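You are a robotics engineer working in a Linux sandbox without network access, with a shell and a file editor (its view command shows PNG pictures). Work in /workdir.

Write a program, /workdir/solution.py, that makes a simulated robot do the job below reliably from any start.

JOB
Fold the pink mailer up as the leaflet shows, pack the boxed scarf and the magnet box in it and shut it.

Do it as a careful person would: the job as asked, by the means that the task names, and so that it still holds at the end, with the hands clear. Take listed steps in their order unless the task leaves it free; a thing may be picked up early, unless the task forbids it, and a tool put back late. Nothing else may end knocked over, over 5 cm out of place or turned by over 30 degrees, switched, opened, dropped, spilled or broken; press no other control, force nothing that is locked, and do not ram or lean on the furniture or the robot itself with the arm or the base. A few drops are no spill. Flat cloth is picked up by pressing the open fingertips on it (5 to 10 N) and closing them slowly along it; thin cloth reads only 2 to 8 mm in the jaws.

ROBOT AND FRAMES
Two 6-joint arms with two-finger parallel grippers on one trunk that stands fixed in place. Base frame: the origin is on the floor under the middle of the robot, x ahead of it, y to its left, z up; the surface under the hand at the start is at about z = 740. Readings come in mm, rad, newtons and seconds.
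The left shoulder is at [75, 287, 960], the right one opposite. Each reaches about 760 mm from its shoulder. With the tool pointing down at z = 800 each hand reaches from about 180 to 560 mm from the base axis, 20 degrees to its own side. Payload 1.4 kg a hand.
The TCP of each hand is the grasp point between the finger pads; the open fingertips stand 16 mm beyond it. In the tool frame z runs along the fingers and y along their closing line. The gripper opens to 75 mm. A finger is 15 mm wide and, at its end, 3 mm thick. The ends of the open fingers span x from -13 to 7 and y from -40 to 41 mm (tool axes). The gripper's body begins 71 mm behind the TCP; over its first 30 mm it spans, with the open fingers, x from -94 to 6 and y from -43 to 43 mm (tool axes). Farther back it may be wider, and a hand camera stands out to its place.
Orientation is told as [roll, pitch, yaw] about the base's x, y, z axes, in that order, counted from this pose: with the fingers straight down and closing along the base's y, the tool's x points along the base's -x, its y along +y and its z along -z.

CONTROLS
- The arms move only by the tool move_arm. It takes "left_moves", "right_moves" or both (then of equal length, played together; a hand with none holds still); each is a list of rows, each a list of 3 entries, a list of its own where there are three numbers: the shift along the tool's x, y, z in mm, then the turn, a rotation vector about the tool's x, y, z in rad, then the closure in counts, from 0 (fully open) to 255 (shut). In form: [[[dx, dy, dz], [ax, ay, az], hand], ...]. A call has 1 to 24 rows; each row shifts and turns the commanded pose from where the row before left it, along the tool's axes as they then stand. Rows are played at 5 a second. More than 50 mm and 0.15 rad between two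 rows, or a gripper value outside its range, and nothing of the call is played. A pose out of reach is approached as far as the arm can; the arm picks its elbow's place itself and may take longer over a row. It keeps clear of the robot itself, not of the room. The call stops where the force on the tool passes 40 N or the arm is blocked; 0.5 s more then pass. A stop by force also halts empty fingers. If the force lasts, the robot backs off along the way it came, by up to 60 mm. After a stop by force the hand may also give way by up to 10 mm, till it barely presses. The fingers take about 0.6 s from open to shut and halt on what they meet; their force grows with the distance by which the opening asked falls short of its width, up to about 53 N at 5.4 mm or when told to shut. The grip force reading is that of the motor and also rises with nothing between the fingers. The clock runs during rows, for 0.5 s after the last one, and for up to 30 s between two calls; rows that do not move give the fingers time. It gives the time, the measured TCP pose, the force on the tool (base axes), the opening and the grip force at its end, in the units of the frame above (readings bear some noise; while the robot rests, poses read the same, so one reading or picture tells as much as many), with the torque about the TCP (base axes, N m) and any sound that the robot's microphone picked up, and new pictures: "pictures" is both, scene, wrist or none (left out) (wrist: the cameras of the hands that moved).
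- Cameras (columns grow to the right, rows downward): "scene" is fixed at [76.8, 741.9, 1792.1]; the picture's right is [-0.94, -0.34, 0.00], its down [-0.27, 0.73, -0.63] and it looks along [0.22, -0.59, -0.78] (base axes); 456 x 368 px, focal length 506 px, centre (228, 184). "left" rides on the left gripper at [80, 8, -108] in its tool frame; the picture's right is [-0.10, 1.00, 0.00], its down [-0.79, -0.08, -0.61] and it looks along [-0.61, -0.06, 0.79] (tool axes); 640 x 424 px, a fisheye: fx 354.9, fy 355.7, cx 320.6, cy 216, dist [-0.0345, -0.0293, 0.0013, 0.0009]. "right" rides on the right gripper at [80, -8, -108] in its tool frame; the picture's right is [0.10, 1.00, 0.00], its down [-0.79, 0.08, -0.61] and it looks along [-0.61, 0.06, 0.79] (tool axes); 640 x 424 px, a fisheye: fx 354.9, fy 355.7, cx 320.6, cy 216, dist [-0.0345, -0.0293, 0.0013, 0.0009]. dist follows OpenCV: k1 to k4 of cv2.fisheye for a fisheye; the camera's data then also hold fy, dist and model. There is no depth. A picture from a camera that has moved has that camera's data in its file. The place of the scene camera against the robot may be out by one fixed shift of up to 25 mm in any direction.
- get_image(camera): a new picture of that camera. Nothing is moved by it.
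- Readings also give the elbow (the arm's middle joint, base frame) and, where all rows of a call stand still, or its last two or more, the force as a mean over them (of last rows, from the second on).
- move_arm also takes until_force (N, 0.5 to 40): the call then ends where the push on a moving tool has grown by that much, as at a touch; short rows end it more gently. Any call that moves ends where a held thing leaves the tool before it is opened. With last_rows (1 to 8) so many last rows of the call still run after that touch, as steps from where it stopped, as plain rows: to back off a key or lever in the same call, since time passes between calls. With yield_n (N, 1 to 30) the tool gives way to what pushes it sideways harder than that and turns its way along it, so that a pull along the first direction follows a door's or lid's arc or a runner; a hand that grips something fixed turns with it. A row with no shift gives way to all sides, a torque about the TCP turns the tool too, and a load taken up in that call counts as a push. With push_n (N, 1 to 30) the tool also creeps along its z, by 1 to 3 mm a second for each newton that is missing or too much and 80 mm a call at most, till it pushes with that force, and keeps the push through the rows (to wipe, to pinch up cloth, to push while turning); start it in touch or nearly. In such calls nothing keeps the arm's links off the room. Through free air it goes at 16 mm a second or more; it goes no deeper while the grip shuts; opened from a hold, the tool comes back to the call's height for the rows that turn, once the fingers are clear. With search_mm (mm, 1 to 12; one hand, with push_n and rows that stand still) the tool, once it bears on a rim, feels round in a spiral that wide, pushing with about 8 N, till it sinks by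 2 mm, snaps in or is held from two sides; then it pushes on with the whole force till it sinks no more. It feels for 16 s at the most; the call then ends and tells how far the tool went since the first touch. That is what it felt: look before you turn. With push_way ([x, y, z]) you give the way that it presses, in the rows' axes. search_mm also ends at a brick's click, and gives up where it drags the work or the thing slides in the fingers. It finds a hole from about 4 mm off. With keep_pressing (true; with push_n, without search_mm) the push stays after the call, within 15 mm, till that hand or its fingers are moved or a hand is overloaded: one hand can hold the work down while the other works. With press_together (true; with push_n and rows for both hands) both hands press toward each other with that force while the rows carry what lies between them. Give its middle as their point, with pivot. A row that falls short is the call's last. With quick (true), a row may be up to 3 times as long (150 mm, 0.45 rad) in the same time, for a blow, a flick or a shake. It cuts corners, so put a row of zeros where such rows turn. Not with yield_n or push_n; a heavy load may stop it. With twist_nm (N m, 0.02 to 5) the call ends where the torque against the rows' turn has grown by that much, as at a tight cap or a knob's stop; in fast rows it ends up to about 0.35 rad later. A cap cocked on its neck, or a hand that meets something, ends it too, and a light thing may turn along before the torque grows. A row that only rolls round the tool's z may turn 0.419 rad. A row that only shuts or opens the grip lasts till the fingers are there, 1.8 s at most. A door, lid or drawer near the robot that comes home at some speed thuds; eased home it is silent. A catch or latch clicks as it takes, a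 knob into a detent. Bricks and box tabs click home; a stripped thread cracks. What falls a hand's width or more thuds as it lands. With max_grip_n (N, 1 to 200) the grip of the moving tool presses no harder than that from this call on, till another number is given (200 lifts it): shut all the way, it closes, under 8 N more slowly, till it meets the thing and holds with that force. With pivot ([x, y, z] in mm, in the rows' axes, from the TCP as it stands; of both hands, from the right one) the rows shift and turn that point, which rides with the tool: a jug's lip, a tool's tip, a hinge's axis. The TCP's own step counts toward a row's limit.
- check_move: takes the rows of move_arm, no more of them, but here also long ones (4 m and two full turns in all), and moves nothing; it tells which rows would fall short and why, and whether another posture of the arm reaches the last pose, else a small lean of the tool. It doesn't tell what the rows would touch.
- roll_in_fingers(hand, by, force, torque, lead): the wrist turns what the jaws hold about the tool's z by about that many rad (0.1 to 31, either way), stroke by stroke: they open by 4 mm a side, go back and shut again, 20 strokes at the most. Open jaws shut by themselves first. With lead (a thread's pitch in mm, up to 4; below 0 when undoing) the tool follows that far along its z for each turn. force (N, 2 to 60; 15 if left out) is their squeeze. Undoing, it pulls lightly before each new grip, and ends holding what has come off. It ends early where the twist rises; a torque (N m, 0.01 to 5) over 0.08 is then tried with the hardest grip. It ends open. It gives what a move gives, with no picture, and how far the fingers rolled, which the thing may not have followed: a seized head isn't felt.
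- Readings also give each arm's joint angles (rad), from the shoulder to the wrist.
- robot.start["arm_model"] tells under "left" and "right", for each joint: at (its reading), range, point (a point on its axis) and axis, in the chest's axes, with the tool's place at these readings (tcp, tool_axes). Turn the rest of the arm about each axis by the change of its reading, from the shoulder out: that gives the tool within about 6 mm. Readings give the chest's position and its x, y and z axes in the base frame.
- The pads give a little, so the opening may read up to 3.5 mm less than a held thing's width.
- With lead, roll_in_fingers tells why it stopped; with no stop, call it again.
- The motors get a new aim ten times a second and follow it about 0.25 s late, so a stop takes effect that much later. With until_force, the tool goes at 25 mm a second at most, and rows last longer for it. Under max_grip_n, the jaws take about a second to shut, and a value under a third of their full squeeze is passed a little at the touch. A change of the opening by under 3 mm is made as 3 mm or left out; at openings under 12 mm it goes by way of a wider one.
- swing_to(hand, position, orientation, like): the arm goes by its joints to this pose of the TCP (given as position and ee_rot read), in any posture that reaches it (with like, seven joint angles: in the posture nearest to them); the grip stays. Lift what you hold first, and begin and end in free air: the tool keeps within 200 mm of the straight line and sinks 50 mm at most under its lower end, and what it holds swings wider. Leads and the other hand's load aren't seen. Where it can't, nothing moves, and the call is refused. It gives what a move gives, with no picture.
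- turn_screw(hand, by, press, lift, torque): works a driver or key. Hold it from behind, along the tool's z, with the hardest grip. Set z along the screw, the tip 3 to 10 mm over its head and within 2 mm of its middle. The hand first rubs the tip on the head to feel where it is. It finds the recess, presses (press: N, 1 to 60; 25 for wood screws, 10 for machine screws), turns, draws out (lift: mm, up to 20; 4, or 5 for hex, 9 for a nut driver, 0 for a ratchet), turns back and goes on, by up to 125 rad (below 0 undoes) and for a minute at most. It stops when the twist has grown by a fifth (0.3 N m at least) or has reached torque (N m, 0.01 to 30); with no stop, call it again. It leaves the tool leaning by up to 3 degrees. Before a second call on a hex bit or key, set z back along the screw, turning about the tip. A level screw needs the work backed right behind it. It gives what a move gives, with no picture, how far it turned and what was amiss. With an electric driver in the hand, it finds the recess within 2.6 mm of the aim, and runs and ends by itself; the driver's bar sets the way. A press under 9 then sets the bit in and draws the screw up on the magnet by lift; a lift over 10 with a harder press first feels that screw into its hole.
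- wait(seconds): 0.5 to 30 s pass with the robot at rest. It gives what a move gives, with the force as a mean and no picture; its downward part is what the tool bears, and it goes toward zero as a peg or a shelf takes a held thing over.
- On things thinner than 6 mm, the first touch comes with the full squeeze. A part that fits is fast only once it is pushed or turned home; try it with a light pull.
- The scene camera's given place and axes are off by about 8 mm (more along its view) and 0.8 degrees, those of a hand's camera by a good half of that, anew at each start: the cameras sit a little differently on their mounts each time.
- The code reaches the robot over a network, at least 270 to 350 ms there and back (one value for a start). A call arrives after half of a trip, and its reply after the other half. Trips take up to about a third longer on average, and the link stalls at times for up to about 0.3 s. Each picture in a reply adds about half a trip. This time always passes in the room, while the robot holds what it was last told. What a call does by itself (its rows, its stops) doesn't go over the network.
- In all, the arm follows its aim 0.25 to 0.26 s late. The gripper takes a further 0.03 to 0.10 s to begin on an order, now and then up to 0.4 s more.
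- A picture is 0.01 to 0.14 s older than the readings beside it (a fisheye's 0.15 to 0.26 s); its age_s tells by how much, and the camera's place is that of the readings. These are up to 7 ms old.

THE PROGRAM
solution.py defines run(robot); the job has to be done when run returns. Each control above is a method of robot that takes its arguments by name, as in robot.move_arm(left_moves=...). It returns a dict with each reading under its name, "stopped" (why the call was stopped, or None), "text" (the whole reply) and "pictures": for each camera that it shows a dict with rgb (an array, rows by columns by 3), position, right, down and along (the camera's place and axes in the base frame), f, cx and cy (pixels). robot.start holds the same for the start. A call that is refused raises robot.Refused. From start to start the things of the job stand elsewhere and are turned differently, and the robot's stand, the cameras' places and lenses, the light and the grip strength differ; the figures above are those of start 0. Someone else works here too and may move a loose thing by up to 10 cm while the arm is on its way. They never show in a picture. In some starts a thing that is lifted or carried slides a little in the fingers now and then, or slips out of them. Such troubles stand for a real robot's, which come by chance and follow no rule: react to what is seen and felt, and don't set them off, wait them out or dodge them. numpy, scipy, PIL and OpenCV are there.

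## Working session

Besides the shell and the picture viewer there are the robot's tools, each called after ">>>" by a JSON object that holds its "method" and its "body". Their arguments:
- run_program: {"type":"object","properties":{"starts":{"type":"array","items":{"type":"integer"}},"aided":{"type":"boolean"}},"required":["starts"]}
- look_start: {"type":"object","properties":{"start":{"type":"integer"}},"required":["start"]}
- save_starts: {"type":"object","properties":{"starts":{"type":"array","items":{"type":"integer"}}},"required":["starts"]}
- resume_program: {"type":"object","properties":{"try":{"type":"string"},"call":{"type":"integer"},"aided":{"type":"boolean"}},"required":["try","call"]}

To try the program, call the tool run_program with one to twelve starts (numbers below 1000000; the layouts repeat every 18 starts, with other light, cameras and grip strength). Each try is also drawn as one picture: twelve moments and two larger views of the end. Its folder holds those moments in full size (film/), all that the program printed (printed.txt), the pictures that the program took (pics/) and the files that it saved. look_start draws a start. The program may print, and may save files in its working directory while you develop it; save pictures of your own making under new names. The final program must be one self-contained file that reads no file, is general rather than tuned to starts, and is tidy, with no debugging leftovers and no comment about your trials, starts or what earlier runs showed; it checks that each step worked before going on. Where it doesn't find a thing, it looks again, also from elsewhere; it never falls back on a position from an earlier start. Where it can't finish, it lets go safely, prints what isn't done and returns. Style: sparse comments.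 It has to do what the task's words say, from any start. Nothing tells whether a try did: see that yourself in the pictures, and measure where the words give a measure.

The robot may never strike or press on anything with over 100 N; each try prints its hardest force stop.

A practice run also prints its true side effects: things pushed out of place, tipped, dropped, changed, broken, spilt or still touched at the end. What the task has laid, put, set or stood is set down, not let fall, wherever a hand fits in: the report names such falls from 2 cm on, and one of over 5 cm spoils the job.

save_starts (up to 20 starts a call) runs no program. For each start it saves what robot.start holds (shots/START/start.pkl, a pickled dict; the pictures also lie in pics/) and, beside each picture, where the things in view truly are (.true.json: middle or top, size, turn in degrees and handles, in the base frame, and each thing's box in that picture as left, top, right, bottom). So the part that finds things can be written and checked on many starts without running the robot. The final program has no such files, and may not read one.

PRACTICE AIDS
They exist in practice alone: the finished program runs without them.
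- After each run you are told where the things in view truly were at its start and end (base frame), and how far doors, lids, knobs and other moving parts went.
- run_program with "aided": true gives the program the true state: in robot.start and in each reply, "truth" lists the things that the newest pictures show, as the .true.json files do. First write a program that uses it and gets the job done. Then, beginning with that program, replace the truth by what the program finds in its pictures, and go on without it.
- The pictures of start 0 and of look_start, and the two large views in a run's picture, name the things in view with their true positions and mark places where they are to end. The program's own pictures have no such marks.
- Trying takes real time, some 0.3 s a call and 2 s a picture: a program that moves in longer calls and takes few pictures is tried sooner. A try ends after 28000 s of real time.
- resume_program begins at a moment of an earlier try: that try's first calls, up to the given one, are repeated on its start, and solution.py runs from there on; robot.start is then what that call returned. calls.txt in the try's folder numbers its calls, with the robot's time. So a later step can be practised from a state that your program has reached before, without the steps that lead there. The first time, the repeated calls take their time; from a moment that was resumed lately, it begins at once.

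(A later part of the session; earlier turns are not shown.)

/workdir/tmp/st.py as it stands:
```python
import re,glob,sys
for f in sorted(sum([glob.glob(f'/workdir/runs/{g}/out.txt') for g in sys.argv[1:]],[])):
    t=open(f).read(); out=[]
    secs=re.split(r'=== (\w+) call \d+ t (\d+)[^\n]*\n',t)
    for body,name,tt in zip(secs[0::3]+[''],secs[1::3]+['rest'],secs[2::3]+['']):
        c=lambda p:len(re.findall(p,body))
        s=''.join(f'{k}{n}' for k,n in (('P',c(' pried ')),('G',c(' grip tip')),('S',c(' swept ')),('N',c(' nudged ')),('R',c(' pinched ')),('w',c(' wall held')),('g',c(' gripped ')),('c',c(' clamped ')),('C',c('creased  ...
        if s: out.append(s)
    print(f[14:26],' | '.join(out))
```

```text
truly, at the end (base frame, mm): pink mailer right wall top middle [406.0, -77.0, 802.0], turned to 93.4 degrees (shut 90.0, open 0.0); pink mailer left wall top middle [400.0, 94.0, 803.0], turned to 84.7 degrees (shut 90.0, open 0.0); pink mailer right outer wall middle [406.0, -80.0, 772.0], turned to 89.6 degrees (shut 90.0, open 0.0); pink mailer right inner wall middle [406.0, -73.0, 772.0], turned to 85.9 degrees (shut 90.0, open 0.0); pink mailer right lid wing middle [406.0, -67.0, 778.0], turned to 94.4 degrees (shut 90.0, open 0.0); pink mailer left outer wall middle [400.0, 97.0, 772.0], turned to 89.6 degrees (shut 90.0, open 0.0); pink mailer left inner wall middle [400.0, 90.0, 773.0], turned to 94.6 degrees (shut 90.0, open 0.0); pink mailer left lid wing middle [401.0, 84.0, 778.0], turned to 94.3 degrees (shut 90.0, open 0.0); pink mailer lid middle [403.0, 8.0, 800.0], turned to 91.4 degrees (shut 90.0, open 0.0); pink mailer front wall middle [348.0, 6.0, 772.0], turned to 89.3 degrees (shut 90.0, open 0.0); pink mailer tuck flap middle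 [352.0, 7.0, 771.0], turned to 88.2 degrees (shut 90.0, open 0.0); pink mailer back wall middle [456.0, 10.0, 772.0], turned to 91.0 degrees (shut 90.0, open 0.0)
truly, parts that move: pink mailer left front ear turns from 90 (shut) to 0 (open) degrees: -0 at the start, -43.7 to 164.2 on the way, 89.5 at the end; pink mailer right front ear turns from 90 (shut) to 0 (open) degrees: -0 at the start, -33.9 to 159.6 on the way, 91 at the end; pink mailer front wall turns from 90 (shut) to 0 (open) degrees: 0 at the start, 0 to 150.7 on the way, 89.3 at the end; pink mailer left outer wall turns from 90 (shut) to 0 (open) degrees: -0 at the start, -0 to 90.4 on the way, 89.6 at the end; pink mailer left wall top turns from 90 (shut) to 0 (open) degrees: 0 at the start, -0.1 to 98.1 on the way, 84.7 at the end; pink mailer left inner wall turns from 90 (shut) to 0 (open) degrees: 0 at the start, -1.6 to 106.9 on the way, 94.6 at the end; pink mailer right outer wall turns from 90 (shut) to 0 (open) degrees: -0 at the start, -0 to 90.4 on the way, 89.6 at the end; pink mailer right wall top turns from 90 (shut) to 0 (open) degrees: 0 at the start, -0.1 to 98.9 on the way, 93.4 at the end

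start 146: the program ran to its end; ended at 1134 s after 584 calls; force stops 0; side effects: none; picture: runs/048_start146/film.png
truly, at the start (base frame, mm): pink mailer middle [381.0, -30.0, 741.0], turned -90.0 degrees; boxed scarf middle [441.0, 331.0, 749.0], turned -101.0 degrees; pink mailer inside top [385.0, -30.0, 743.0], turned -90.0 degrees; magnet box middle [411.0, -353.0, 748.0], turned -110.0 degrees; pink mailer right front ear middle [298.0, -139.0, 741.0], turned to -0.0 degrees (shut 90.0, open 0.0); pink mailer left front ear middle [298.0, 79.0, 741.0], turned to -0.0 degrees (shut 90.0, open 0.0); pink mailer left wall top middle [381.0, 123.0, 741.0], turned to 0.0 degrees (shut 90.0, open 0.0); pink mailer left inner wall middle [381.0, 156.0, 741.0], turned to 0.0 degrees (shut 90.0, open 0.0); pink mailer left outer wall middle [381.0, 89.0, 741.0], turned to -0.0 degrees (shut 90.0, open 0.0); pink mailer right outer wall middle [381.0, -149.0, 741.0], turned to -0.0 degrees (shut 90.0, open 0.0); pink mailer right wall top middle [381.0, -183.0, 741.0], turned to 0.0 degrees (shut 90.0, open 0.0); pink mailer right inner wall middle [381.0, -216.0, 741.0], turned to 0.0 degrees (shut 90.0, open 0.0); pink mailer front wall middle [297.0, -30.0, 741.0], turned to 0.0 degrees (shut 90.0, open 0.0); pink mailer left back ear middle [464.0, 79.0, 741.0], turned to 0.0 degrees (shut 90.0, open 0.0); pink mailer right back ear middle [464.0, -139.0, 741.0], turned to 0.0 degrees (shut 90.0, open 0.0); pink mailer back wall middle [466.0, -30.0, 741.0], turned to -0.0 degrees (shut 90.0, open 0.0)
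truly, at the end (base frame, mm): pink mailer middle [409.0, -10.0, 741.0], turned -91.0 degrees; boxed scarf middle [412.0, -5.0, 752.0], turned -91.0 degrees; pink mailer inside top [413.0, -10.0, 743.0], turned -91.0 degrees; magnet box middle [412.0, -15.0, 769.0], turned -92.0 degrees; pink mailer left wall top middle [410.0, 75.0, 803.0], turned to 85.2 degrees (shut 90.0, open 0.0); pink mailer left outer wall middle [410.0, 79.0, 772.0], turned to 89.6 degrees (shut 90.0, open 0.0); pink mailer right wall top middle [408.0, -95.0, 803.0], turned to 81.6 degrees (shut 90.0, open 0.0); pink mailer left inner wall middle [410.0, 71.0, 773.0], turned to 94.1 degrees (shut 90.0, open 0.0); pink mailer left lid wing middle [411.0, 65.0, 778.0], turned to 94.5 degrees (shut 90.0, open 0.0); pink mailer right outer wall middle [408.0, -98.0, 772.0], turned to 89.6 degrees (shut 90.0, open 0.0); pink mailer right inner wall middle [408.0, -91.0, 774.0], turned to 97.6 degrees (shut 90.0, open 0.0); pink mailer lid middle [409.0, -10.0, 800.0], turned to 91.4 degrees (shut 90.0, open 0.0); pink mailer front wall middle [355.0, -9.0, 772.0], turned to 89.3 degrees (shut 90.0, open 0.0); pink mailer tuck flap middle [358.0, -9.0, 771.0], turned to 88.2 degrees (shut 90.0, open 0.0); pink mailer back wall middle [462.0, -11.0, 772.0], turned to 91.0 degrees (shut 90.0, open 0.0)
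truly, parts that move: pink mailer right front ear turns from 90 (shut) to 0 (open) degrees: -0 at the start, -44.6 to 166 on the way, 89.5 at the end; pink mailer left front ear turns from 90 (shut) to 0 (open) degrees: -0 at the start, -34.8 to 160.5 on the way, 89.5 at the end; pink mailer left wall top turns from 90 (shut) to 0 (open) degrees: 0 at the start, -0.1 to 91 on the way, 85.2 at the end; pink mailer left inner wall turns from 90 (shut) to 0 (open) degrees: 0 at the start, -0.9 to 108.6 on the way, 94.1 at the end; pink mailer left outer wall turns from 90 (shut) to 0 (open) degrees: -0 at the start, -0.3 to 90.4 on the way, 89.6 at the end; pink mailer right outer wall turns from 90 (shut) to 0 (open) degrees: -0 at the start, -0 to 90.4 on the way, 89.6 at the end; pink mailer right wall top turns from 90 (shut) to 0 (open) degrees: 0 at the start, 0 to 98.9 on the way, 81.6 at the end; pink mailer right inner wall turns from 90 (shut) to 0 (open) degrees: 0 at the start, -1.1 to 111.2 on the way, 97.6 at the end

start 201: the program ran to its end; ended at 1153 s after 581 calls; force stops 1, the hardest at 40 N; side effects: none; picture: runs/048_start201/film.png
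truly, at the start (base frame, mm): pink mailer middle [431.0, 20.0, 741.0], turned -90.0 degrees; boxed scarf middle [454.0, 356.0, 749.0], turned -77.0 degrees; pink mailer inside top [435.0, 20.0, 743.0], turned -90.0 degrees; magnet box middle [462.0, -308.0, 748.0], turned -95.0 degrees; pink mailer left front ear middle [348.0, 129.0, 741.0], turned to -0.0 degrees (shut 90.0, open 0.0); pink mailer front wall middle [347.0, 20.0, 741.0], turned to 0.0 degrees (shut 90.0, open 0.0); pink mailer left outer wall middle [431.0, 139.0, 741.0], turned to -0.0 degrees (shut 90.0, open 0.0); pink mailer left wall top middle [431.0, 173.0, 741.0], turned to 0.0 degrees (shut 90.0, open 0.0); pink mailer left inner wall middle [431.0, 206.0, 741.0], turned to 0.0 degrees (shut 90.0, open 0.0); pink mailer left back ear middle [514.0, 129.0, 741.0], turned to 0.0 degrees (shut 90.0, open 0.0); pink mailer right front ear middle [348.0, -89.0, 741.0], turned to -0.0 degrees (shut 90.0, open 0.0); pink mailer back wall middle [516.0, 20.0, 741.0], turned to -0.0 degrees (shut 90.0, open 0.0); pink mailer right outer wall middle [431.0, -99.0, 741.0], turned to -0.0 degrees (shut 90.0, open 0.0); pink mailer right wall top middle [431.0, -133.0, 741.0], turned to 0.0 degrees (shut 90.0, open 0.0); pink mailer left lid wing middle [599.0, 120.0, 741.0], turned to 0.0 degrees (shut 90.0, open 0.0); pink mailer right back ear middle [514.0, -88.0, 741.0], turned to 0.0 degrees (shut 90.0, open 0.0)
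truly, at the end (base frame, mm): pink mailer right wall top middle [415.0, -67.0, 803.0], turned to 84.3 degrees (shut 90.0, open 0.0); pink mailer left wall top middle [407.0, 104.0, 803.0], turned to 86.5 degrees (shut 90.0, open 0.0); pink mailer right outer wall middle [415.0, -70.0, 772.0], turned to 89.6 degrees (shut 90.0, open 0.0); pink mailer right inner wall middle [415.0, -63.0, 773.0], turned to 95.0 degrees (shut 90.0, open 0.0); pink mailer left outer wall middle [407.0, 107.0, 772.0], turned to 89.6 degrees (shut 90.0, open 0.0); pink mailer left inner wall middle [407.0, 100.0, 773.0], turned to 92.9 degrees (shut 90.0, open 0.0); pink mailer left lid wing middle [408.0, 94.0, 778.0], turned to 94.7 degrees (shut 90.0, open 0.0); pink mailer lid middle [411.0, 19.0, 800.0], turned to 91.4 degrees (shut 90.0, open 0.0); pink mailer front wall middle [357.0, 16.0, 772.0], turned to 89.3 degrees (shut 90.0, open 0.0); pink mailer tuck flap middle [360.0, 16.0, 771.0], turned to 88.2 degrees (shut 90.0, open 0.0)
truly, parts that move: pink mailer left front ear turns from 90 (shut) to 0 (open) degrees: -0 at the start, -46 to 157.5 on the way, 89.5 at the end; pink mailer front wall turns from 90 (shut) to 0 (open) degrees: 0 at the start, 0 to 151.4 on the way, 89.3 at the end; pink mailer left outer wall turns from 90 (shut) to 0 (open) degrees: -0 at the start, -0 to 90.4 on the way, 89.6 at the end; pink mailer left wall top turns from 90 (shut) to 0 (open) degrees: 0 at the start, 0 to 98.1 on the way, 86.5 at the end; pink mailer left inner wall turns from 90 (shut) to 0 (open) degrees: 0 at the start, -1 to 108 on the way, 92.9 at the end; pink mailer left back ear turns from 90 (shut) to 0 (open) degrees: 0 at the start, -32.1 to 158.5 on the way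, 89.5 at the end; pink mailer right front ear turns from 90 (shut) to 0 (open) degrees: -0 at the start, -35 to 157.5 on the way, 89.7 at the end; pink mailer back wall turns from 90 (shut) to 0 (open) degrees: -0 at the start, -0 to 149.2 on the way, 91 at the end

start 205: the program ran to its end; ended at 2405 s after 1234 calls; force stops 2, the hardest at 43 N; side effects: none; picture: runs/048_start205/film.png
truly, at the start (base frame, mm): pink mailer middle [381.0, -130.0, 741.0], turned -90.0 degrees; boxed scarf middle [431.0, 229.0, 749.0], turned -64.0 degrees; pink mailer inside top [385.0, -130.0, 743.0], turned -90.0 degrees; magnet box middle [430.0, -450.0, 748.0], turned -90.0 degrees; pink mailer left front ear middle [298.0, -21.0, 741.0], turned to -0.0 degrees (shut 90.0, open 0.0); pink mailer left wall top middle [381.0, 23.0, 741.0], turned to 0.0 degrees (shut 90.0, open 0.0); pink mailer left outer wall middle [381.0, -11.0, 741.0], turned to -0.0 degrees (shut 90.0, open 0.0); pink mailer left inner wall middle [381.0, 56.0, 741.0], turned to 0.0 degrees (shut 90.0, open 0.0); pink mailer front wall middle [297.0, -130.0, 741.0], turned to 0.0 degrees (shut 90.0, open 0.0); pink mailer left back ear middle [464.0, -21.0, 741.0], turned to 0.0 degrees (shut 90.0, open 0.0); pink mailer back wall middle [466.0, -130.0, 741.0], turned to -0.0 degrees (shut 90.0, open 0.0); pink mailer right front ear middle [298.0, -239.0, 741.0], turned to -0.0 degrees (shut 90.0, open 0.0); pink mailer right inner wall middle [381.0, -316.0, 741.0], turned to 0.0 degrees (shut 90.0, open 0.0); pink mailer left lid wing middle [549.0, -31.0, 741.0], turned to 0.0 degrees (shut 90.0, open 0.0); pink mailer right outer wall middle [381.0, -249.0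, 741.0], turned to -0.0 degrees (shut 90.0, open 0.0); pink mailer right wall top middle [381.0, -283.0, 741.0], turned to 0.0 degrees (shut 90.0, open 0.0)
truly, at the end (base frame, mm): pink mailer middle [586.0, -72.0, 741.0], turned -46.0 degrees; magnet box middle [584.0, -70.0, 769.0], turned -47.0 degrees; pink mailer right wall top middle [645.0, -133.0, 803.0], turned to 85.6 degrees (shut 90.0, open 0.0); pink mailer right lid wing middle [635.0, -127.0, 814.0], turned to 97.4 degrees (shut 90.0, open 0.0); pink mailer right outer wall middle [648.0, -136.0, 772.0], turned to 89.6 degrees (shut 90.0, open 0.0); mailer leaflet middle [825.0, -204.0, 873.0], turned -89.0 degrees; pink mailer left wall top middle [527.0, -11.0, 802.0], turned to 92.5 degrees (shut 90.0, open 0.0); pink mailer left lid wing middle [531.0, -19.0, 814.0], turned to 91.6 degrees (shut 90.0, open 0.0); pink mailer tuck flap middle [543.0, -114.0, 857.0], turned to 44.5 degrees (shut 90.0, open 0.0); pink mailer left outer wall middle [525.0, -8.0, 772.0], turned to 89.6 degrees (shut 90.0, open 0.0); pink mailer left inner wall middle [530.0, -13.0, 772.0], turned to 86.8 degrees (shut 90.0, open 0.0); pink mailer lid middle [593.0, -65.0, 832.0], turned to 54.7 degrees (shut 90.0, open 0.0); pink mailer front wall middle [548.0, -109.0, 772.0], turned to 90.8 degrees (shut 90.0, open 0.0); pink mailer back wall middle [625.0, -35.0, 772.0], turned to 91.0 degrees (shut 90.0, open 0.0)
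truly, parts that move: pink mailer left front ear turns from 90 (shut) to 0 (open) degrees: -0 at the start, -33.6 to 156 on the way, 89.5 at the end; pink mailer left wall top turns from 90 (shut) to 0 (open) degrees: 0 at the start, -0.1 to 98.9 on the way, 92.5 at the end; pink mailer left outer wall turns from 90 (shut) to 0 (open) degrees: -0 at the start, -0.1 to 90.5 on the way, 89.6 at the end; pink mailer left inner wall turns from 90 (shut) to 0 (open) degrees: 0 at the start, -1 to 110.9 on the way, 86.8 at the end; pink mailer front wall turns from 90 (shut) to 0 (open) degrees: 0 at the start, 0 to 150.6 on the way, 90.8 at the end; pink mailer left back ear turns from 90 (shut) to 0 (open) degrees: 0 at the start, -29.8 to 160.4 on the way, 89.8 at the end; pink mailer back wall turns from 90 (shut) to 0 (open) degrees: -0 at the start, -0 to 149 on the way, 91 at the end; pink mailer right front ear turns from 90 (shut) to 0 (open) degrees: -0 at the start, -43.4 to 168.5 on the way, 89.5 at the end

start 211: the program ran to its end; ended at 2161 s after 1112 calls; force stops 0; side effects: none; picture: runs/048_start211/film.png
truly, at the start (base frame, mm): pink mailer middle [481.0, 20.0, 741.0], turned -90.0 degrees; boxed scarf middle [505.0, 341.0, 749.0], turned -107.0 degrees; pink mailer inside top [485.0, 20.0, 743.0], turned -90.0 degrees; magnet box middle [543.0, -303.0, 748.0], turned -86.0 degrees; pink mailer left inner wall middle [481.0, 206.0, 741.0], turned to 0.0 degrees (shut 90.0, open 0.0); pink mailer left front ear middle [398.0, 129.0, 741.0], turned to -0.0 degrees (shut 90.0, open 0.0); pink mailer right inner wall middle [481.0, -166.0, 741.0], turned to 0.0 degrees (shut 90.0, open 0.0); pink mailer left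 wall top middle [481.0, 173.0, 741.0], turned to 0.0 degrees (shut 90.0, open 0.0)
truly, at the end (base frame, mm): pink mailer middle [565.0, 71.0, 741.0], turned -125.0 degrees; boxed scarf middle [568.0, 65.0, 752.0], turned -125.0 degrees; magnet box middle [554.0, 82.0, 769.0], turned -125.0 degrees; pink mailer right wall top middle [515.0, 1.0, 802.0], turned to 92.4 degrees (shut 90.0, open 0.0); pink mailer left lid wing middle [607.0, 135.0, 814.0], turned to 90.8 degrees (shut 90.0, open 0.0); pink mailer right lid wing middle [519.0, 10.0, 814.0], turned to 93.7 degrees (shut 90.0, open 0.0); pink mailer left wall top middle [614.0, 140.0, 803.0], turned to 87.8 degrees (shut 90.0, open 0.0); pink mailer right outer wall middle [513.0, -1.0, 772.0], turned to 89.6 degrees (shut 90.0, open 0.0); pink mailer right inner wall middle [518.0, 4.0, 772.0], turned to 86.9 degrees (shut 90.0, open 0.0); pink mailer left outer wall middle [616.0, 143.0, 772.0], turned to 89.5 degrees (shut 90.0, open 0.0); pink mailer left inner wall middle [612.0, 137.0, 773.0], turned to 91.5 degrees (shut 90.0, open 0.0); pink mailer tuck flap middle [516.0, 105.0, 861.0], turned to 37.6 degrees (shut 90.0, open 0.0); pink mailer lid middle [573.0, 65.0, 833.0], turned to 54.9 degrees (shut 90.0, open 0.0); pink mailer front wall middle [521.0, 102.0, 772.0], turned to 90.8 degrees (shut 90.0, open 0.0); pink mailer back wall middle [609.0, 40.0, 772.0], turned to 90.1 degrees (shut 90.0, open 0.0); mailer leaflet middle [917.0, 13.0, 873.0], turned -91.0 degrees
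truly, parts that move: pink mailer left inner wall turns from 90 (shut) to 0 (open) degrees: 0 at the start, -0.5 to 110.5 on the way, 91.5 at the end; pink mailer left front ear turns from 90 (shut) to 0 (open) degrees: -0 at the start, -37.5 to 151 on the way, 89.5 at the end; pink mailer right inner wall turns from 90 (shut) to 0 (open) degrees: 0 at the start, -1.6 to 109.9 on the way, 86.9 at the end; pink mailer left wall top turns from 90 (shut) to 0 (open) degrees: 0 at the start, -0.1 to 98.3 on the way, 87.8 at the end; pink mailer left outer wall turns from 90 (shut) to 0 (open) degrees: -0 at the start, -2 to 90.4 on the way, 89.5 at the end; pink mailer right wall top turns from 90 (shut) to 0 (open) degrees: 0 at the start, -0.1 to 99 on the way, 92.4 at the end; pink mailer right outer wall turns from 90 (shut) to 0 (open) degrees: -0 at the start, -0 to 90.5 on the way, 89.6 at the end; pink mailer right front ear turns from 90 (shut) to 0 (open) degrees: -0 at the start, -39.3 to 165.9 on the way, 89.6 at the end

start 214: the program ran to its end; ended at 1753 s after 822 calls; force stops 0; side effects: none; picture: runs/048_start214/film.png
truly, at the start (base frame, mm): pink mailer middle [481.0, -80.0, 741.0], turned -90.0 degrees; boxed scarf middle [524.0, 275.0, 749.0], turned -91.0 degrees; pink mailer inside top [485.0, -80.0, 743.0], turned -90.0 degrees; magnet box middle [534.0, -398.0, 748.0], turned -88.0 degrees; pink mailer right front ear middle [398.0, -189.0, 741.0], turned to -0.0 degrees (shut 90.0, open 0.0); pink mailer front wall middle [397.0, -80.0, 741.0], turned to 0.0 degrees (shut 90.0, open 0.0); pink mailer right outer wall middle [481.0, -199.0, 741.0], turned to -0.0 degrees (shut 90.0, open 0.0); pink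 mailer right wall top middle [481.0, -233.0, 741.0], turned to 0.0 degrees (shut 90.0, open 0.0); pink mailer left front ear middle [398.0, 29.0, 741.0], turned to -0.0 degrees (shut 90.0, open 0.0); pink mailer right inner wall middle [481.0, -266.0, 741.0], turned to 0.0 degrees (shut 90.0, open 0.0); pink mailer left outer wall middle [481.0, 39.0, 741.0], turned to -0.0 degrees (shut 90.0, open 0.0); pink mailer right back ear middle [564.0, -188.0, 741.0], turned to 0.0 degrees (shut 90.0, open 0.0); pink mailer back wall middle [566.0, -80.0, 741.0], turned to -0.0 degrees (shut 90.0, open 0.0); pink mailer left wall top middle [481.0, 73.0, 741.0], turned to 0.0 degrees (shut 90.0, open 0.0); pink mailer left inner wall middle [481.0, 106.0, 741.0], turned to 0.0 degrees (shut 90.0, open 0.0); pink mailer left back ear middle [564.0, 29.0, 741.0], turned to 0.0 degrees (shut 90.0, open 0.0)
truly, at the end (base frame, mm): pink mailer middle [425.0, -66.0, 741.0], turned -98.0 degrees; boxed scarf middle [524.0, 275.0, 749.0], turned -91.0 degrees; pink mailer inside top [429.0, -66.0, 743.0], turned -98.0 degrees; magnet box middle [534.0, -398.0, 748.0], turned -88.0 degrees; pink mailer right inner wall middle [398.0, -250.0, 742.0], turned to -0.1 degrees (shut 90.0, open 0.0); pink mailer left inner wall middle [452.0, 119.0, 742.0], turned to -0.1 degrees (shut 90.0, open 0.0); pink mailer right wall top middle [402.0, -217.0, 742.0], turned to 0.0 degrees (shut 90.0, open 0.0); pink mailer left wall top middle [447.0, 86.0, 742.0], turned to 0.2 degrees (shut 90.0, open 0.0); pink mailer right front ear middle [340.0, -161.0, 767.0], turned to -22.9 degrees (shut 90.0, open 0.0); pink mailer left front ear middle [399.0, 20.0, 775.0], turned to 100.1 degrees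 (shut 90.0, open 0.0); pink mailer left outer wall middle [442.0, 52.0, 742.0], turned to 0.0 degrees (shut 90.0, open 0.0); pink mailer right outer wall middle [407.0, -183.0, 742.0], turned to 0.1 degrees (shut 90.0, open 0.0); pink mailer left lid wing middle [528.0, 20.0, 850.0], turned to 2.0 degrees (shut 90.0, open 0.0); pink mailer left back ear middle [497.0, 33.0, 771.0], turned to 16.5 degrees (shut 90.0, open 0.0); pink mailer right lid wing middle [499.0, -177.0, 850.0], turned to -0.0 degrees (shut 90.0, open 0.0); pink mailer right back ear middle [476.0, -183.0, 768.0], turned to -10.8 degrees (shut 90.0, open 0.0)
truly, parts that move: pink mailer right front ear turns from 90 (shut) to 0 (open) degrees: -0 at the start, -45.1 to 1.8 on the way, -22.9 at the end; pink mailer front wall turns from 90 (shut) to 0 (open) degrees: 0 at the start, -5.6 to 151.1 on the way, 75.8 at the end; pink mailer right outer wall turns from 90 (shut) to 0 (open) degrees: -0 at the start, -0.3 to 3 on the way, 0.1 at the end; pink mailer right wall top turns from 90 (shut) to 0 (open) degrees: 0 at the start, -0.1 to 2.4 on the way, 0 at the end; pink mailer left front ear turns from 90 (shut) to 0 (open) degrees: -0 at the start, -34.2 to 170.6 on the way, 100.1 at the end; pink mailer right inner wall turns from 90 (shut) to 0 (open) degrees: 0 at the start, -0.1 to 0.3 on the way, -0.1 at the end; pink mailer left outer wall turns from 90 (shut) to 0 (open) degrees: -0 at the start, -0.1 to 0.2 on the way, 0 at the end; pink mailer right back ear turns from 90 (shut) to 0 (open) degrees: 0 at the start, -16.2 to 0 on the way, -10.8 at the end
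```

```bash
cd /workdir; grep -E "RAISED|WITHDRAW|GAVE" runs/048_*/out.txt | cut -c1-220; python tmp/st.py '048_*'
```

```text
runs/048_start205/out.txt:=== RAISED Trouble('the lid would not stay shut') ['shut']
runs/048_start205/out.txt:=== WITHDRAW 817 fearL90 topL94 outerL90 innerL86 front91 bearL90 back90 fearR90 innerR94 wingL92 outerR90 topR86 bearR90 wingR98 lid55 tuck46 M [465.0, -35.0] 15 tilt 0
runs/048_start205/out.txt:=== RAISED Trouble('the lid would not stay shut') ['shut']
runs/048_start205/out.txt:=== WITHDRAW 1108 fearL90 topL93 outerL90 innerL87 front91 bearL90 back90 fearR90 innerR94 wingL92 outerR90 topR86 bearR90 wingR98 lid55 tuck47 M [542.0, -62.0] 32 tilt 0
runs/048_start205/out.txt:=== RAISED Trouble('the right arm does not reach [  0. 190. 120.]') ['shut', 'inspect', 'go', 'go', 'route', 'within_reach']
runs/048_start205/out.txt:=== WITHDRAW 1228 fearL90 topL92 outerL90 innerL87 front91 bearL90 back91 fearR90 innerR94 wingL92 outerR90 topR86 bearR90 wingR97 lid55 tuck44 M [586.0, -72.0] 44 tilt 0
runs/048_start205/out.txt:=== GAVE UP shut the lid
runs/048_start211/out.txt:=== RAISED Trouble('the lid would not stay shut') ['shut']
runs/048_start211/out.txt:=== WITHDRAW 839 innerL91 fearL90 innerR87 topL88 outerL90 topR92 outerR90 fearR90 front91 bearL90 bearR90 back90 wingL91 wingR94 lid55 tuck48 M [484.0, 52.0] -14 tilt 0
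runs/048_start211/out.txt:=== RAISED Trouble('the lid would not stay shut') ['shut']
runs/048_start211/out.txt:=== WITHDRAW 1100 innerL92 fearL90 innerR87 topL88 outerL90 topR92 outerR90 fearR90 front91 bearL90 bearR90 back90 wingL91 wingR94 lid55 tuck38 M [565.0, 71.0] -35 tilt 0
runs/048_start211/out.txt:=== WITHDRAW 1106 innerL92 fearL90 innerR87 topL88 outerL90 topR92 outerR90 fearR90 front91 bearL90 bearR90 back90 wingL91 wingR94 lid55 tuck38 M [565.0, 71.0] -35 tilt 0
runs/048_start211/out.txt:=== GAVE UP shut the lid
runs/048_start214/out.txt:=== RAISED Trouble('the ears would not stay folded in') ['first_ears', 'fold_ears']
runs/048_start214/out.txt:=== WITHDRAW 369 fearR-24 front75 fearL101 bearR-11 back71 bearL15 wingL2 M [421.0, -73.0] -10 tilt 0
runs/048_start214/out.txt:=== RAISED Trouble('the ears would not stay folded in') ['first_ears', 'fold_ears']
runs/048_start214/out.txt:=== WITHDRAW 598 fearR-23 front76 fearL100 bearR-11 back72 bearL16 wingL2 M [423.0, -69.0] -9 tilt 0
runs/048_start214/out.txt:=== RAISED Trouble('the ears would not stay folded in') ['first_ears', 'fold_ears']
runs/048_start214/out.txt:=== WITHDRAW 814 fearR-23 front76 fearL100 bearR-11 back71 bearL16 wingL2 M [428.0, -65.0] -8 tilt 0
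runs/048_start214/out.txt:=== GAVE UP fold the ears in
runs/048_start46/out.txt:=== RAISED Trouble('the lid would not stay shut') ['shut']
runs/048_start46/out.txt:=== WITHDRAW 802 innerR94 fearR90 topR85 outerR90 outerL90 topL93 fearL90 innerL86 bearL90 bearR90 front91 back90 wingR98 wingL97 lid55 tuck41 M [456.0, -30.0] 16 tilt 0
runs/048_start46/out.txt:=== RAISED Trouble('the lid would not stay shut') ['shut']
runs/048_start46/out.txt:=== WITHDRAW 1057 innerR94 fearR90 topR85 outerR90 outerL90 topL93 fearL90 innerL86 bearL90 bearR90 front91 back90 wingR97 wingL97 lid55 tuck37 M [534.0, -60.0] 35 tilt 0
runs/048_start46/out.txt:=== RAISED Trouble('the right arm does not reach [  0. 190. 120.]') ['shut', 'inspect', 'go', 'go', 'route', 'within_reach']
runs/048_start46/out.txt:=== WITHDRAW 1117 innerR94 fearR90 topR85 outerR90 outerL90 topL93 fearL90 innerL86 bearL90 bearR90 front91 back90 wingR97 wingL97 lid55 tuck42 M [550.0, -64.0] 38 tilt 0
runs/048_start46/out.txt:=== GAVE UP shut the lid
048_start120 P1G1 | P1G2 | S2 | P2S2N4R1 | P1S1R1w1 | w1g1 | g1 | w2c2C2T1 | H1
048_start127 P1G1 | P1G2!1 | S2N1 | P2S2N4R1 | P1S1R2w1 | g1 | g1 | w2c2C2T1 | H1
048_start146 P1G1 | P1G2 | S2N1 | P1S2N4R2 | P1S1R1w1 | w1g1 | g1 | w2c2C2T1 | H1
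048_start201 P1G1!1 | P1G2 | S2 | P1S2N4R1 | P1S1R1w1 | w1g1 | g1 | w2c2C2T1 | H1
048_start205 P2G1!1 | P1G2 | S2 | P1S2N3R1 | P1S1R1w1!1 | w1g1 | g1 | w2c2C2T1 | H12x2
048_start211 P1G1 | P1G2 | S2N1 | P3S2N3R1 | P1S1R1w1 | w1g1 | g1x1 | w2c2C2T1 | H10x9
048_start214 P1G1 | P1G2 | S38N10
048_start32/ P1G1 | P1G2 | S2 | P2S2N4R1 | P1S1R1w1 | g1 | g1 | w2c2C2T1 | H1
048_start36/ P1G1 | P1G2!1 | S2N1 | P2S2N4R1 | P1S1R1w1 | w1g1 | g1 | w2c2C2T1 | H1
048_start39/ P1G1 | P1G2 | S2 | P1S2N4R1 | P1S1R2w1!1 | w1g1 | g1 | w2c2C2T1 | H1
048_start41/ P1G1 | P1G2 | S3N2 | P2S2N4R1 | P1S1R1w1 | w1g1 | g1 | w2c2C2T1 | H1
048_start46/ P2G1 | P1G2 | S2 | P1S2N4R1 | P1S1R1w1 | w1g1 | g1 | w2c2C2T1 | H11x10
```

```bash
cd /workdir; cat tmp/l.sh; grep "===" runs/048_start46/out.txt | cut -c1-100 | head -12; awk '/=== fold_flaps/{f=1} f' runs/048_start46/out.txt | head -60 | sed -E 's/(fear|bear|outer|top|inner)[LR]-?[0-9]+ ?//g' | cut -c1-230
```

```text
# l.sh run from to : compact, without side-wall angles
sed -n "/=== $2/,/=== ${3:-zzz}/p" runs/$1/out.txt | sed 's/\.0\b//g; s/ tilt 0//; s/ moved \[[^]]*\]//; s/\(outer\|top\|inner\|fear\|bear\)[LR]-\?[0-9\/]* //g; s/  */ /g; s/\[ /[/g; s/front\(89\|90\) //; s/front/F/; s/back/B/; s/wing/w/g; s/tuck\([0-9-]\)/t\1/g; s/, /,/g; s/ est \[/ e[/; s/; the commanded.*//; s/(the readings.*//; s/the force on the tool passed its limit//' | cut -c1-${W:-170}
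=== survey call 28 t 39 
=== back_wall call 85 t 153 bearL-4 bearR-14 front11 back88 wingL-23
=== front_wall call 156 t 294 fearR-21 fearL-10 bearL-4 bearR-14 front89 back80 wingL-23
=== first_ears call 200 t 384 fearR-21 fearL92 bearL95 bearR-14 front76 back72 wingL-23
=== first_side call 293 t 589 innerR89 fearR90 topR90 outerR90 fearL74 bearL95 bearR90 front90 back8
=== second_side call 366 t 724 innerR89 fearR90 topR90 outerR90 outerL90 topL93 fearL90 innerL86 bea
=== pack_scarf call 420 t 809 innerR92 fearR90 topR87 outerR90 outerL90 topL93 fearL90 innerL87 bear
=== pack_magnets call 454 t 861 innerR92 fearR90 topR87 outerR90 outerL90 topL93 fearL90 innerL87 be
=== fold_flaps call 546 t 1040 innerR94 fearR90 topR85 outerR90 outerL90 topL92 fearL90 innerL88 bea
=== RAISED Trouble('the lid would not stay shut') ['shut']
=== WITHDRAW 802 innerR94 fearR90 topR85 outerR90 outerL90 topL93 fearL90 innerL86 bearL90 bearR90 f
=== RAISED Trouble('the lid would not stay shut') ['shut']
=== fold_flaps call 546 t 1040 front90 back91 wingR98 wingL97 lid-11 tuck48
 549 l look 274/336 WRONG /90 /90 /85 tip [-13.3  89.7  84.9] moved [-0.2  1.2  0.8] front90 back91 wingR98 wingL97 lid-11 tuck48 M [392.0, 0.0] -2 tilt 0 est [397.   1.] -1
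 557 l ridge tip [-8.4 88.1 61.9] o 4.6 g 0 F [-1.7, 6.0, 23.3] front90 back91 wingR98 wingL97 lid-11 tuck48 M [392.0, 0.0] -2 tilt 0
 559 r look 113/127 WRONG /90 /90 /85 tip [ 68.7   9.9 209.4] moved [ 2.5 -2.5 -6.9] front90 back91 wingR98 wingL97 lid-11 tuck48 M [392.0, 0.0] -2 tilt 0 est [398.  -2.] -1
 563 r fork 4 76 off [ 3.  -0.9 -0.1] tip [ 39.4 -32.9 177.5] o 30.1 g 0 F [5.3, 3.3, 5.9] front90 back91 wingR98 wingL97 lid7 tuck70 M [392.0, -1.0] -2 tilt 0
 565 r fork 44 90 off [-1.5 -0.3 -0.7] tip [-24.4 -32.3 116.6] o 50.4 g 1 F [-4.3, -4.0, 2.7] front90 back91 wingR98 wingL97 lid56 tuck67 M [392.0, -1.0] -2 tilt 0
 569 r fork 49 113 off [-3.9  3.  -3.3] tip [-17.2 -29.   96.4] o 48.1 g 2 F [-5.1, -1.7, -0.6] front90 back89 wingR98 wingL97 lid67 tuck83 M [399.0, -3.0] 0 tilt 0
 570 l look 100/138 WRONG /91 /91 /85 tip [-7.3 88.4 63.3] moved [-2.8 -0.5  3.3] front90 back89 wingR98 wingL97 lid67 tuck83 M [399.0, -3.0] 0 tilt 0 est [402.  -3.] 0
 574 r fork 49 113 off [-3.3  3.3 -0.7] tip [-13.1 -28.7  99. ] o 48.1 g 3 F [-8.6, -4.8, 3.5] front90 back88 wingR98 wingL97 lid66 tuck89 M [400.0, -3.0] 0 tilt 0
 575 l look 123/172 WRONG /91 /91 /85 tip [-7.5 88.4 63.4] moved [-3.3  1.9  0.2] front90 back88 wingR98 wingL97 lid66 tuck89 M [400.0, -3.0] 0 tilt 0 est [402.  -4.] 0
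 579 r fork 49 113 off [-3.7  3.9 -1.8] tip [-11.3 -28.1  97.9] o 48.1 g 3 F [-7.0, -3.7, 4.4] front90 back88 wingR98 wingL97 lid66 tuck92 M [401.0, -4.0] 0 tilt 0
 580 l look 132/183 WRONG wingL91/97 /91 /91 /85 tip [-7.3 88.  63. ] moved [-3.7  2.  -0.8] front90 back88 wingR98 wingL97 lid66 tuck92 M [401.0, -4.0] 0 tilt 0 est [402.  -3.] 0
 585 r fork 58 113 off [-4.3  3.7 -3.2] tip [-13.5 -28.3  84.6] o 52.7 g 3 F [-8.8, -6.3, 3.0] front90 back88 wingR98 wingL97 lid75 tuck84 M [401.0, -4.0] 1 tilt 0
 590 r fork 69 106 off [-0.9  4.5 -2.9] tip [-16.9 -27.5  77.3] o 49.9 g 2 F [1.8, 4.0, 0.4] front90 back88 wingR98 wingL97 lid79 tuck78 M [404.0, -5.0] 1 tilt 0
 592 r lowered tip [-40.8 -13.8  73.4] o 64.3 g 0 F [4.6, 3.7, -0.3] front90 back88 wingR98 wingL97 lid77 tuck54 M [404.0, -5.0] 1 tilt 0
 594 r home tip [-42.3 -11.   56.2] o 64.2 g 0 F [-4.4, -3.7, 16.7] front90 back88 wingR98 wingL97 lid87 tuck38 M [404.0, -5.0] 1 tilt 0
 604 r gap 2.7 6.2 RESYNC
 605 r look 164/180 WRONG /85 /90 /90 /90 tip [-20.9 193.5 120.1] moved [-19.3  -2.6   1.3] front91 back90 wingR98 wingL97 lid54 tuck48 M [404.0, -6.0] 1 tilt 0 est [410.  -5.] 2
 609 l look 194/224 WRONG /90 /90 /85 tip [-13.6  90.5  79.4] moved [ 0.2 -0.  -3.8] front91 back90 wingR98 wingL97 lid54 tuck48 M [404.0, -6.0] 1 tilt 0 est [409.  -4.] 2
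 616 l ridge tip [-10.7  88.9  59.6] o 5.5 g 2 F [-1.7, 6.8, 23.1] front91 back90 wingR98 wingL97 lid54 tuck48 M [405.0, -6.0] 1 tilt 0
 618 r look 74/79 WRONG /91 /91 /85 tip [-54.1  13.9 148.7] moved [-4.1 -3.  -1. ] front91 back90 wingR98 wingL97 lid54 tuck48 M [405.0, -6.0] 1 tilt 0 est [412.  -7.] 2
 625 r fork 44 90 off [-0.3 -1.2 -0.5] tip [-23.2 -33.2 116.8] o 49.4 g 1 F [1.4, 3.7, 2.1] front91 back90 wingR98 wingL97 lid60 tuck61 M [405.0, -7.0] 1 tilt 0
 629 r fork 49 113 off [-6.5  3.2 -2.8] tip [-19.8 -28.8  96.8] o 49.6 g 2 F [-9.3, -4.0, 1.6] front91 back89 wingR98 wingL97 lid72 tuck67 M [411.0, -10.0] 3 tilt 0
 630 l look 64/194 NOTFOUND WRONG /91 tuck111/67 lid53/72 /91 /85 tip [-8.9 87.5 59. ] moved [0. 0. 0.] front91 back89 wingR98 wingL97 lid72 tuck67 M [411.0, -10.0] 3 tilt 0 est [412.  -7.] 2
 635 r fork 58 113 off [-4.1  3.5 -2.6] tip [-19.  -28.5  85.2] o 53.0 g 2 F [-8.8, -6.6, 1.0] front90 back88 wingR98 wingL97 lid79 tuck68 M [412.0, -11.0] 3 tilt 0
 640 r fork 69 106 off [0.9 0.6 0. ] tip [-20.8 -31.4  80.3] o 50.0 g 1 F [-3.9, -3.1, 0.3] front90 back88 wingR98 wingL97 lid83 tuck64 M [413.0, -11.0] 3 tilt 0
 642 r lowered tip [-48.   -9.4  70.7] o 64.1 g 0 F [5.0, 3.9, -0.4] front90 back88 wingR98 wingL97 lid82 tuck53 M [413.0, -11.0] 3 tilt 0
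 644 r home tip [-47.3  -7.1  58.8] o 64.1 g 0 F [0.4, 0.4, 9.1] front91 back88 wingR98 wingL97 lid88 tuck34 M [413.0, -11.0] 3 tilt 0
 655 r look 168/192 WRONG /85 /90 /90 tip [-15.7 185.8 112.5] moved [-13.8  -5.1  -0.1] front91 back90 wingR98 wingL97 lid55 tuck47 M [414.0, -12.0] 3 tilt 0 est [420. -11.] 4
 659 l look 204/227 WRONG /90 /90 /85 tip [-14.8  91.7  82.6] moved [ 0.5 -0.9  0.7] front91 back90 wingR98 wingL97 lid55 tuck47 M [414.0, -12.0] 3 tilt 0 est [420. -11.] 4
 667 l ridge tip [-9.6 88.2 60.2] o 5.5 g 2 F [-1.4, 6.5, 22.5] front91 back90 wingR98 wingL97 lid55 tuck47 M [414.0, -12.0] 3 tilt 0
 669 r look 88/86 WRONG /91 /91 /85 tip [-59.1  15.2 142.7] moved [-5.9 -2.3 -2.3] front91 back90 wingR98 wingL97 lid55 tuck47 M [414.0, -13.0] 3 tilt 0 est [427. -12.] 4
 675 r fork 44 90 off [-1.4 -0.3 -0.8] tip [-24.3 -32.3 116.5] o 50.3 g 1 F [-6.4, -3.2, 0.7] front91 back90 wingR98 wingL97 lid59 tuck61 M [414.0, -13.0] 3 tilt 0
 679 r fork 49 113 off [-3.5  5.  -2.3] tip [-16.8 -27.   97.4] o 50.5 g 2 F [-8.6, -4.8, 1.6] front91 back89 wingR98 wingL97 lid72 tuck68 M [425.0, -16.0] 7 tilt 0
 680 l look 68/196 NOTFOUND WRONG /91 tuck111/68 lid53/72 /91 /85 tip [-10.8  84.4  59.5] moved [0. 0. 0.] front91 back89 wingR98 wingL97 lid72 tuck68 M [425.0, -16.0] 7 tilt 0 est [427. -12.] 4
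 685 r fork 58 113 off [-0.2  0.  -1. ] tip [-15.1 -32.   86.8] o 53.9 g 1 F [0.8, 0.3, 2.6] front91 back88 wingR98 wingL97 lid82 tuck60 M [425.0, -16.0] 7 tilt 0
 690 r fork 69 106 off [ 4.  -1.7  2.1] tip [-17.7 -33.7  82.3] o 51.0 g 0 F [2.1, 0.8, -1.5] front90 back88 wingR98 wingL97 lid85 tuck56 M [427.0, -17.0] 7 tilt 0
 692 r lowered tip [-49.3  -8.5  70.9] o 64.0 g 0 F [5.1, 3.0, -1.6] front90 back88 wingR98 wingL97 lid81 tuck53 M [427.0, -17.0] 7 tilt 0
 694 r home tip [-50.2  -6.4  58.2] o 63.9 g 0 F [-0.4, 0.1, 10.3] front91 back88 wingR98 wingL97 lid88 tuck30 M [427.0, -17.0] 7 tilt 0
 705 r look 162/186 WRONG /85 /90 /90 tip [-24.9 184.8 117.1] moved [-21.7  -7.6   3.4] front91 back90 wingR98 wingL97 lid55 tuck45 M [428.0, -18.0] 7 tilt 0 est [435. -17.] 8
 706 r gap 2.6 9.0 RESYNC
 709 l look 189/224 WRONG /90 /85 tip [-14.2  91.1  82.9] moved [ 0.3 -0.3 -0.6] front91 back90 wingR98 wingL97 lid55 tuck45 M [428.0, -18.0] 7 tilt 0 est [434. -17.] 8
 716 l ridge tip [-10.4  88.3  59.3] o 5.7 g 3 F [-1.9, 6.0, 22.3] front91 back90 wingR98 wingL97 lid55 tuck45 M [428.0, -18.0] 7 tilt 0
 718 r look 87/91 WRONG /91 /91 /85 tip [-59.4  19.3 145.2] moved [-4.  -1.4 -2.5] front91 back90 wingR98 wingL97 lid55 tuck45 M [428.0, -18.0] 7 tilt 0 est [440. -16.] 8
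 724 r fork 44 90 off [-1.2  0.8 -0.3] tip [-24.1 -31.2 117. ] o 49.0 g 1 F [-7.6, -3.5, 0.3] front91 back90 wingR98 wingL97 lid59 tuck60 M [429.0, -19.0] 7 tilt 0
 728 r fork 49 113 off [ 4.4 -2.5  1. ] tip [ -8.9 -34.5 100.6] o 49.1 g 1 F [2.0, 4.3, 1.0] front91 back89 wingR98 wingL97 lid75 tuck54 M [442.0, -23.0] 12 tilt 0
 729 l look 44/164 NOTFOUND WRONG /91 lid53/75 /91 tuck111/54 /85 tip [-8.6 81.5 58.8] moved [0. 0. 0.] front91 back89 wingR98 wingL97 lid75 tuck54 M [442.0, -23.0] 12 tilt 0 est [440. -16.] 8
 734 r fork 58 113 off [ 4.4 -2.   1.3] tip [-10.5 -34.   89.1] o 52.2 g 1 F [-5.9, -4.1, 1.6] front91 back89 wingR98 wingL97 lid81 tuck54 M [442.0, -23.0] 12 tilt 0
 739 r fork 69 106 off [ 4.8 -0.5  0.5] tip [-16.9 -32.5  80.8] o 49.1 g 0 F [0.9, 0.3, -2.6] front91 back90 wingR98 wingL97 lid85 tuck54 M [443.0, -24.0] 12 tilt 0
 741 r lowered tip [-57.8  -2.7  65. ] o 63.7 g 0 F [4.4, 4.1, -0.6] front91 back90 wingR98 wingL97 lid86 tuck52 M [443.0, -24.0] 12 tilt 0
 743 r home tip [-57.6  -1.7  57.7] o 63.6 g 0 F [-2.4, -0.3, 14.3] front91 back90 wingR98 wingL97 lid89 tuck22 M [444.0, -24.0] 12 tilt 0
 753 r gap 2.7 3.2 RESYNC
 754 r look 174/190 WRONG /85 /90 /90 tip [-27.6 181.2 125.7] moved [-26.7 -11.    3.3] front91 back90 wingR98 wingL97 lid55 tuck37 M [444.0, -25.0] 12 tilt 0 est [452. -23.] 13
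 758 l look 216/244 WRONG /90 /85 tip [-13.8  92.9  82.3] moved [ 1.1 -0.2  0. ] front91 back90 wingR98 wingL97 lid55 tuck37 M [444.0, -25.0] 12 tilt 0 est [452. -23.] 13
 765 l ridge tip [-9.6 89.3 59.6] o 5.5 g 2 F [-2.9, 6.6, 22.4] front91 back90 wingR98 wingL97 lid55 tuck37 M [444.0, -25.0] 12 tilt 0
 767 r look 76/80 WRONG /91 /91 /85 tip [-57.3  15.1 153.4] moved [-3.7 -1.7 -1.8] front91 back90 wingR98 wingL97 lid55 tuck37 M [444.0, -25.0] 12 tilt 0 est [457. -24.] 13
 773 r fork 44 90 off [-1.6 -0.6 -0.5] tip [-24.5 -32.6 116.8] o 47.9 g 0 F [-7.9, -3.3, 0.3] front91 back90 wingR98 wingL97 lid62 tuck49 M [445.0, -26.0] 12 tilt 0
 777 r fork 49 113 off [-1.6 -0.1 -1.6] tip [-14.9 -32.1  98.1] o 48.1 g 2 F [1.1, 2.0, 2.2] front91 back90 wingR98 wingL97 lid75 tuck48 M [454.0, -28.0] 16 tilt 0
 778 l look 54/182 NOTFOUND WRONG /91 lid53/75 /91 tuck111/48 /85 tip [-11.1  85.   58.8] moved [0. 0. 0.] front91 back90 wingR98 wingL97 lid75 tuck48 M [454.0, -28.0] 16 tilt 0 est [457. -24.] 13
 781 r fork 58 113 off [-1.   0.8  0.5] tip [-15.9 -31.2  88.3] o 51.3 g 1 F [-2.4, -0.5, 3.9] front91 back90 wingR98 wingL97 lid81 tuck48 M [455.0, -28.0] 16 tilt 0
```

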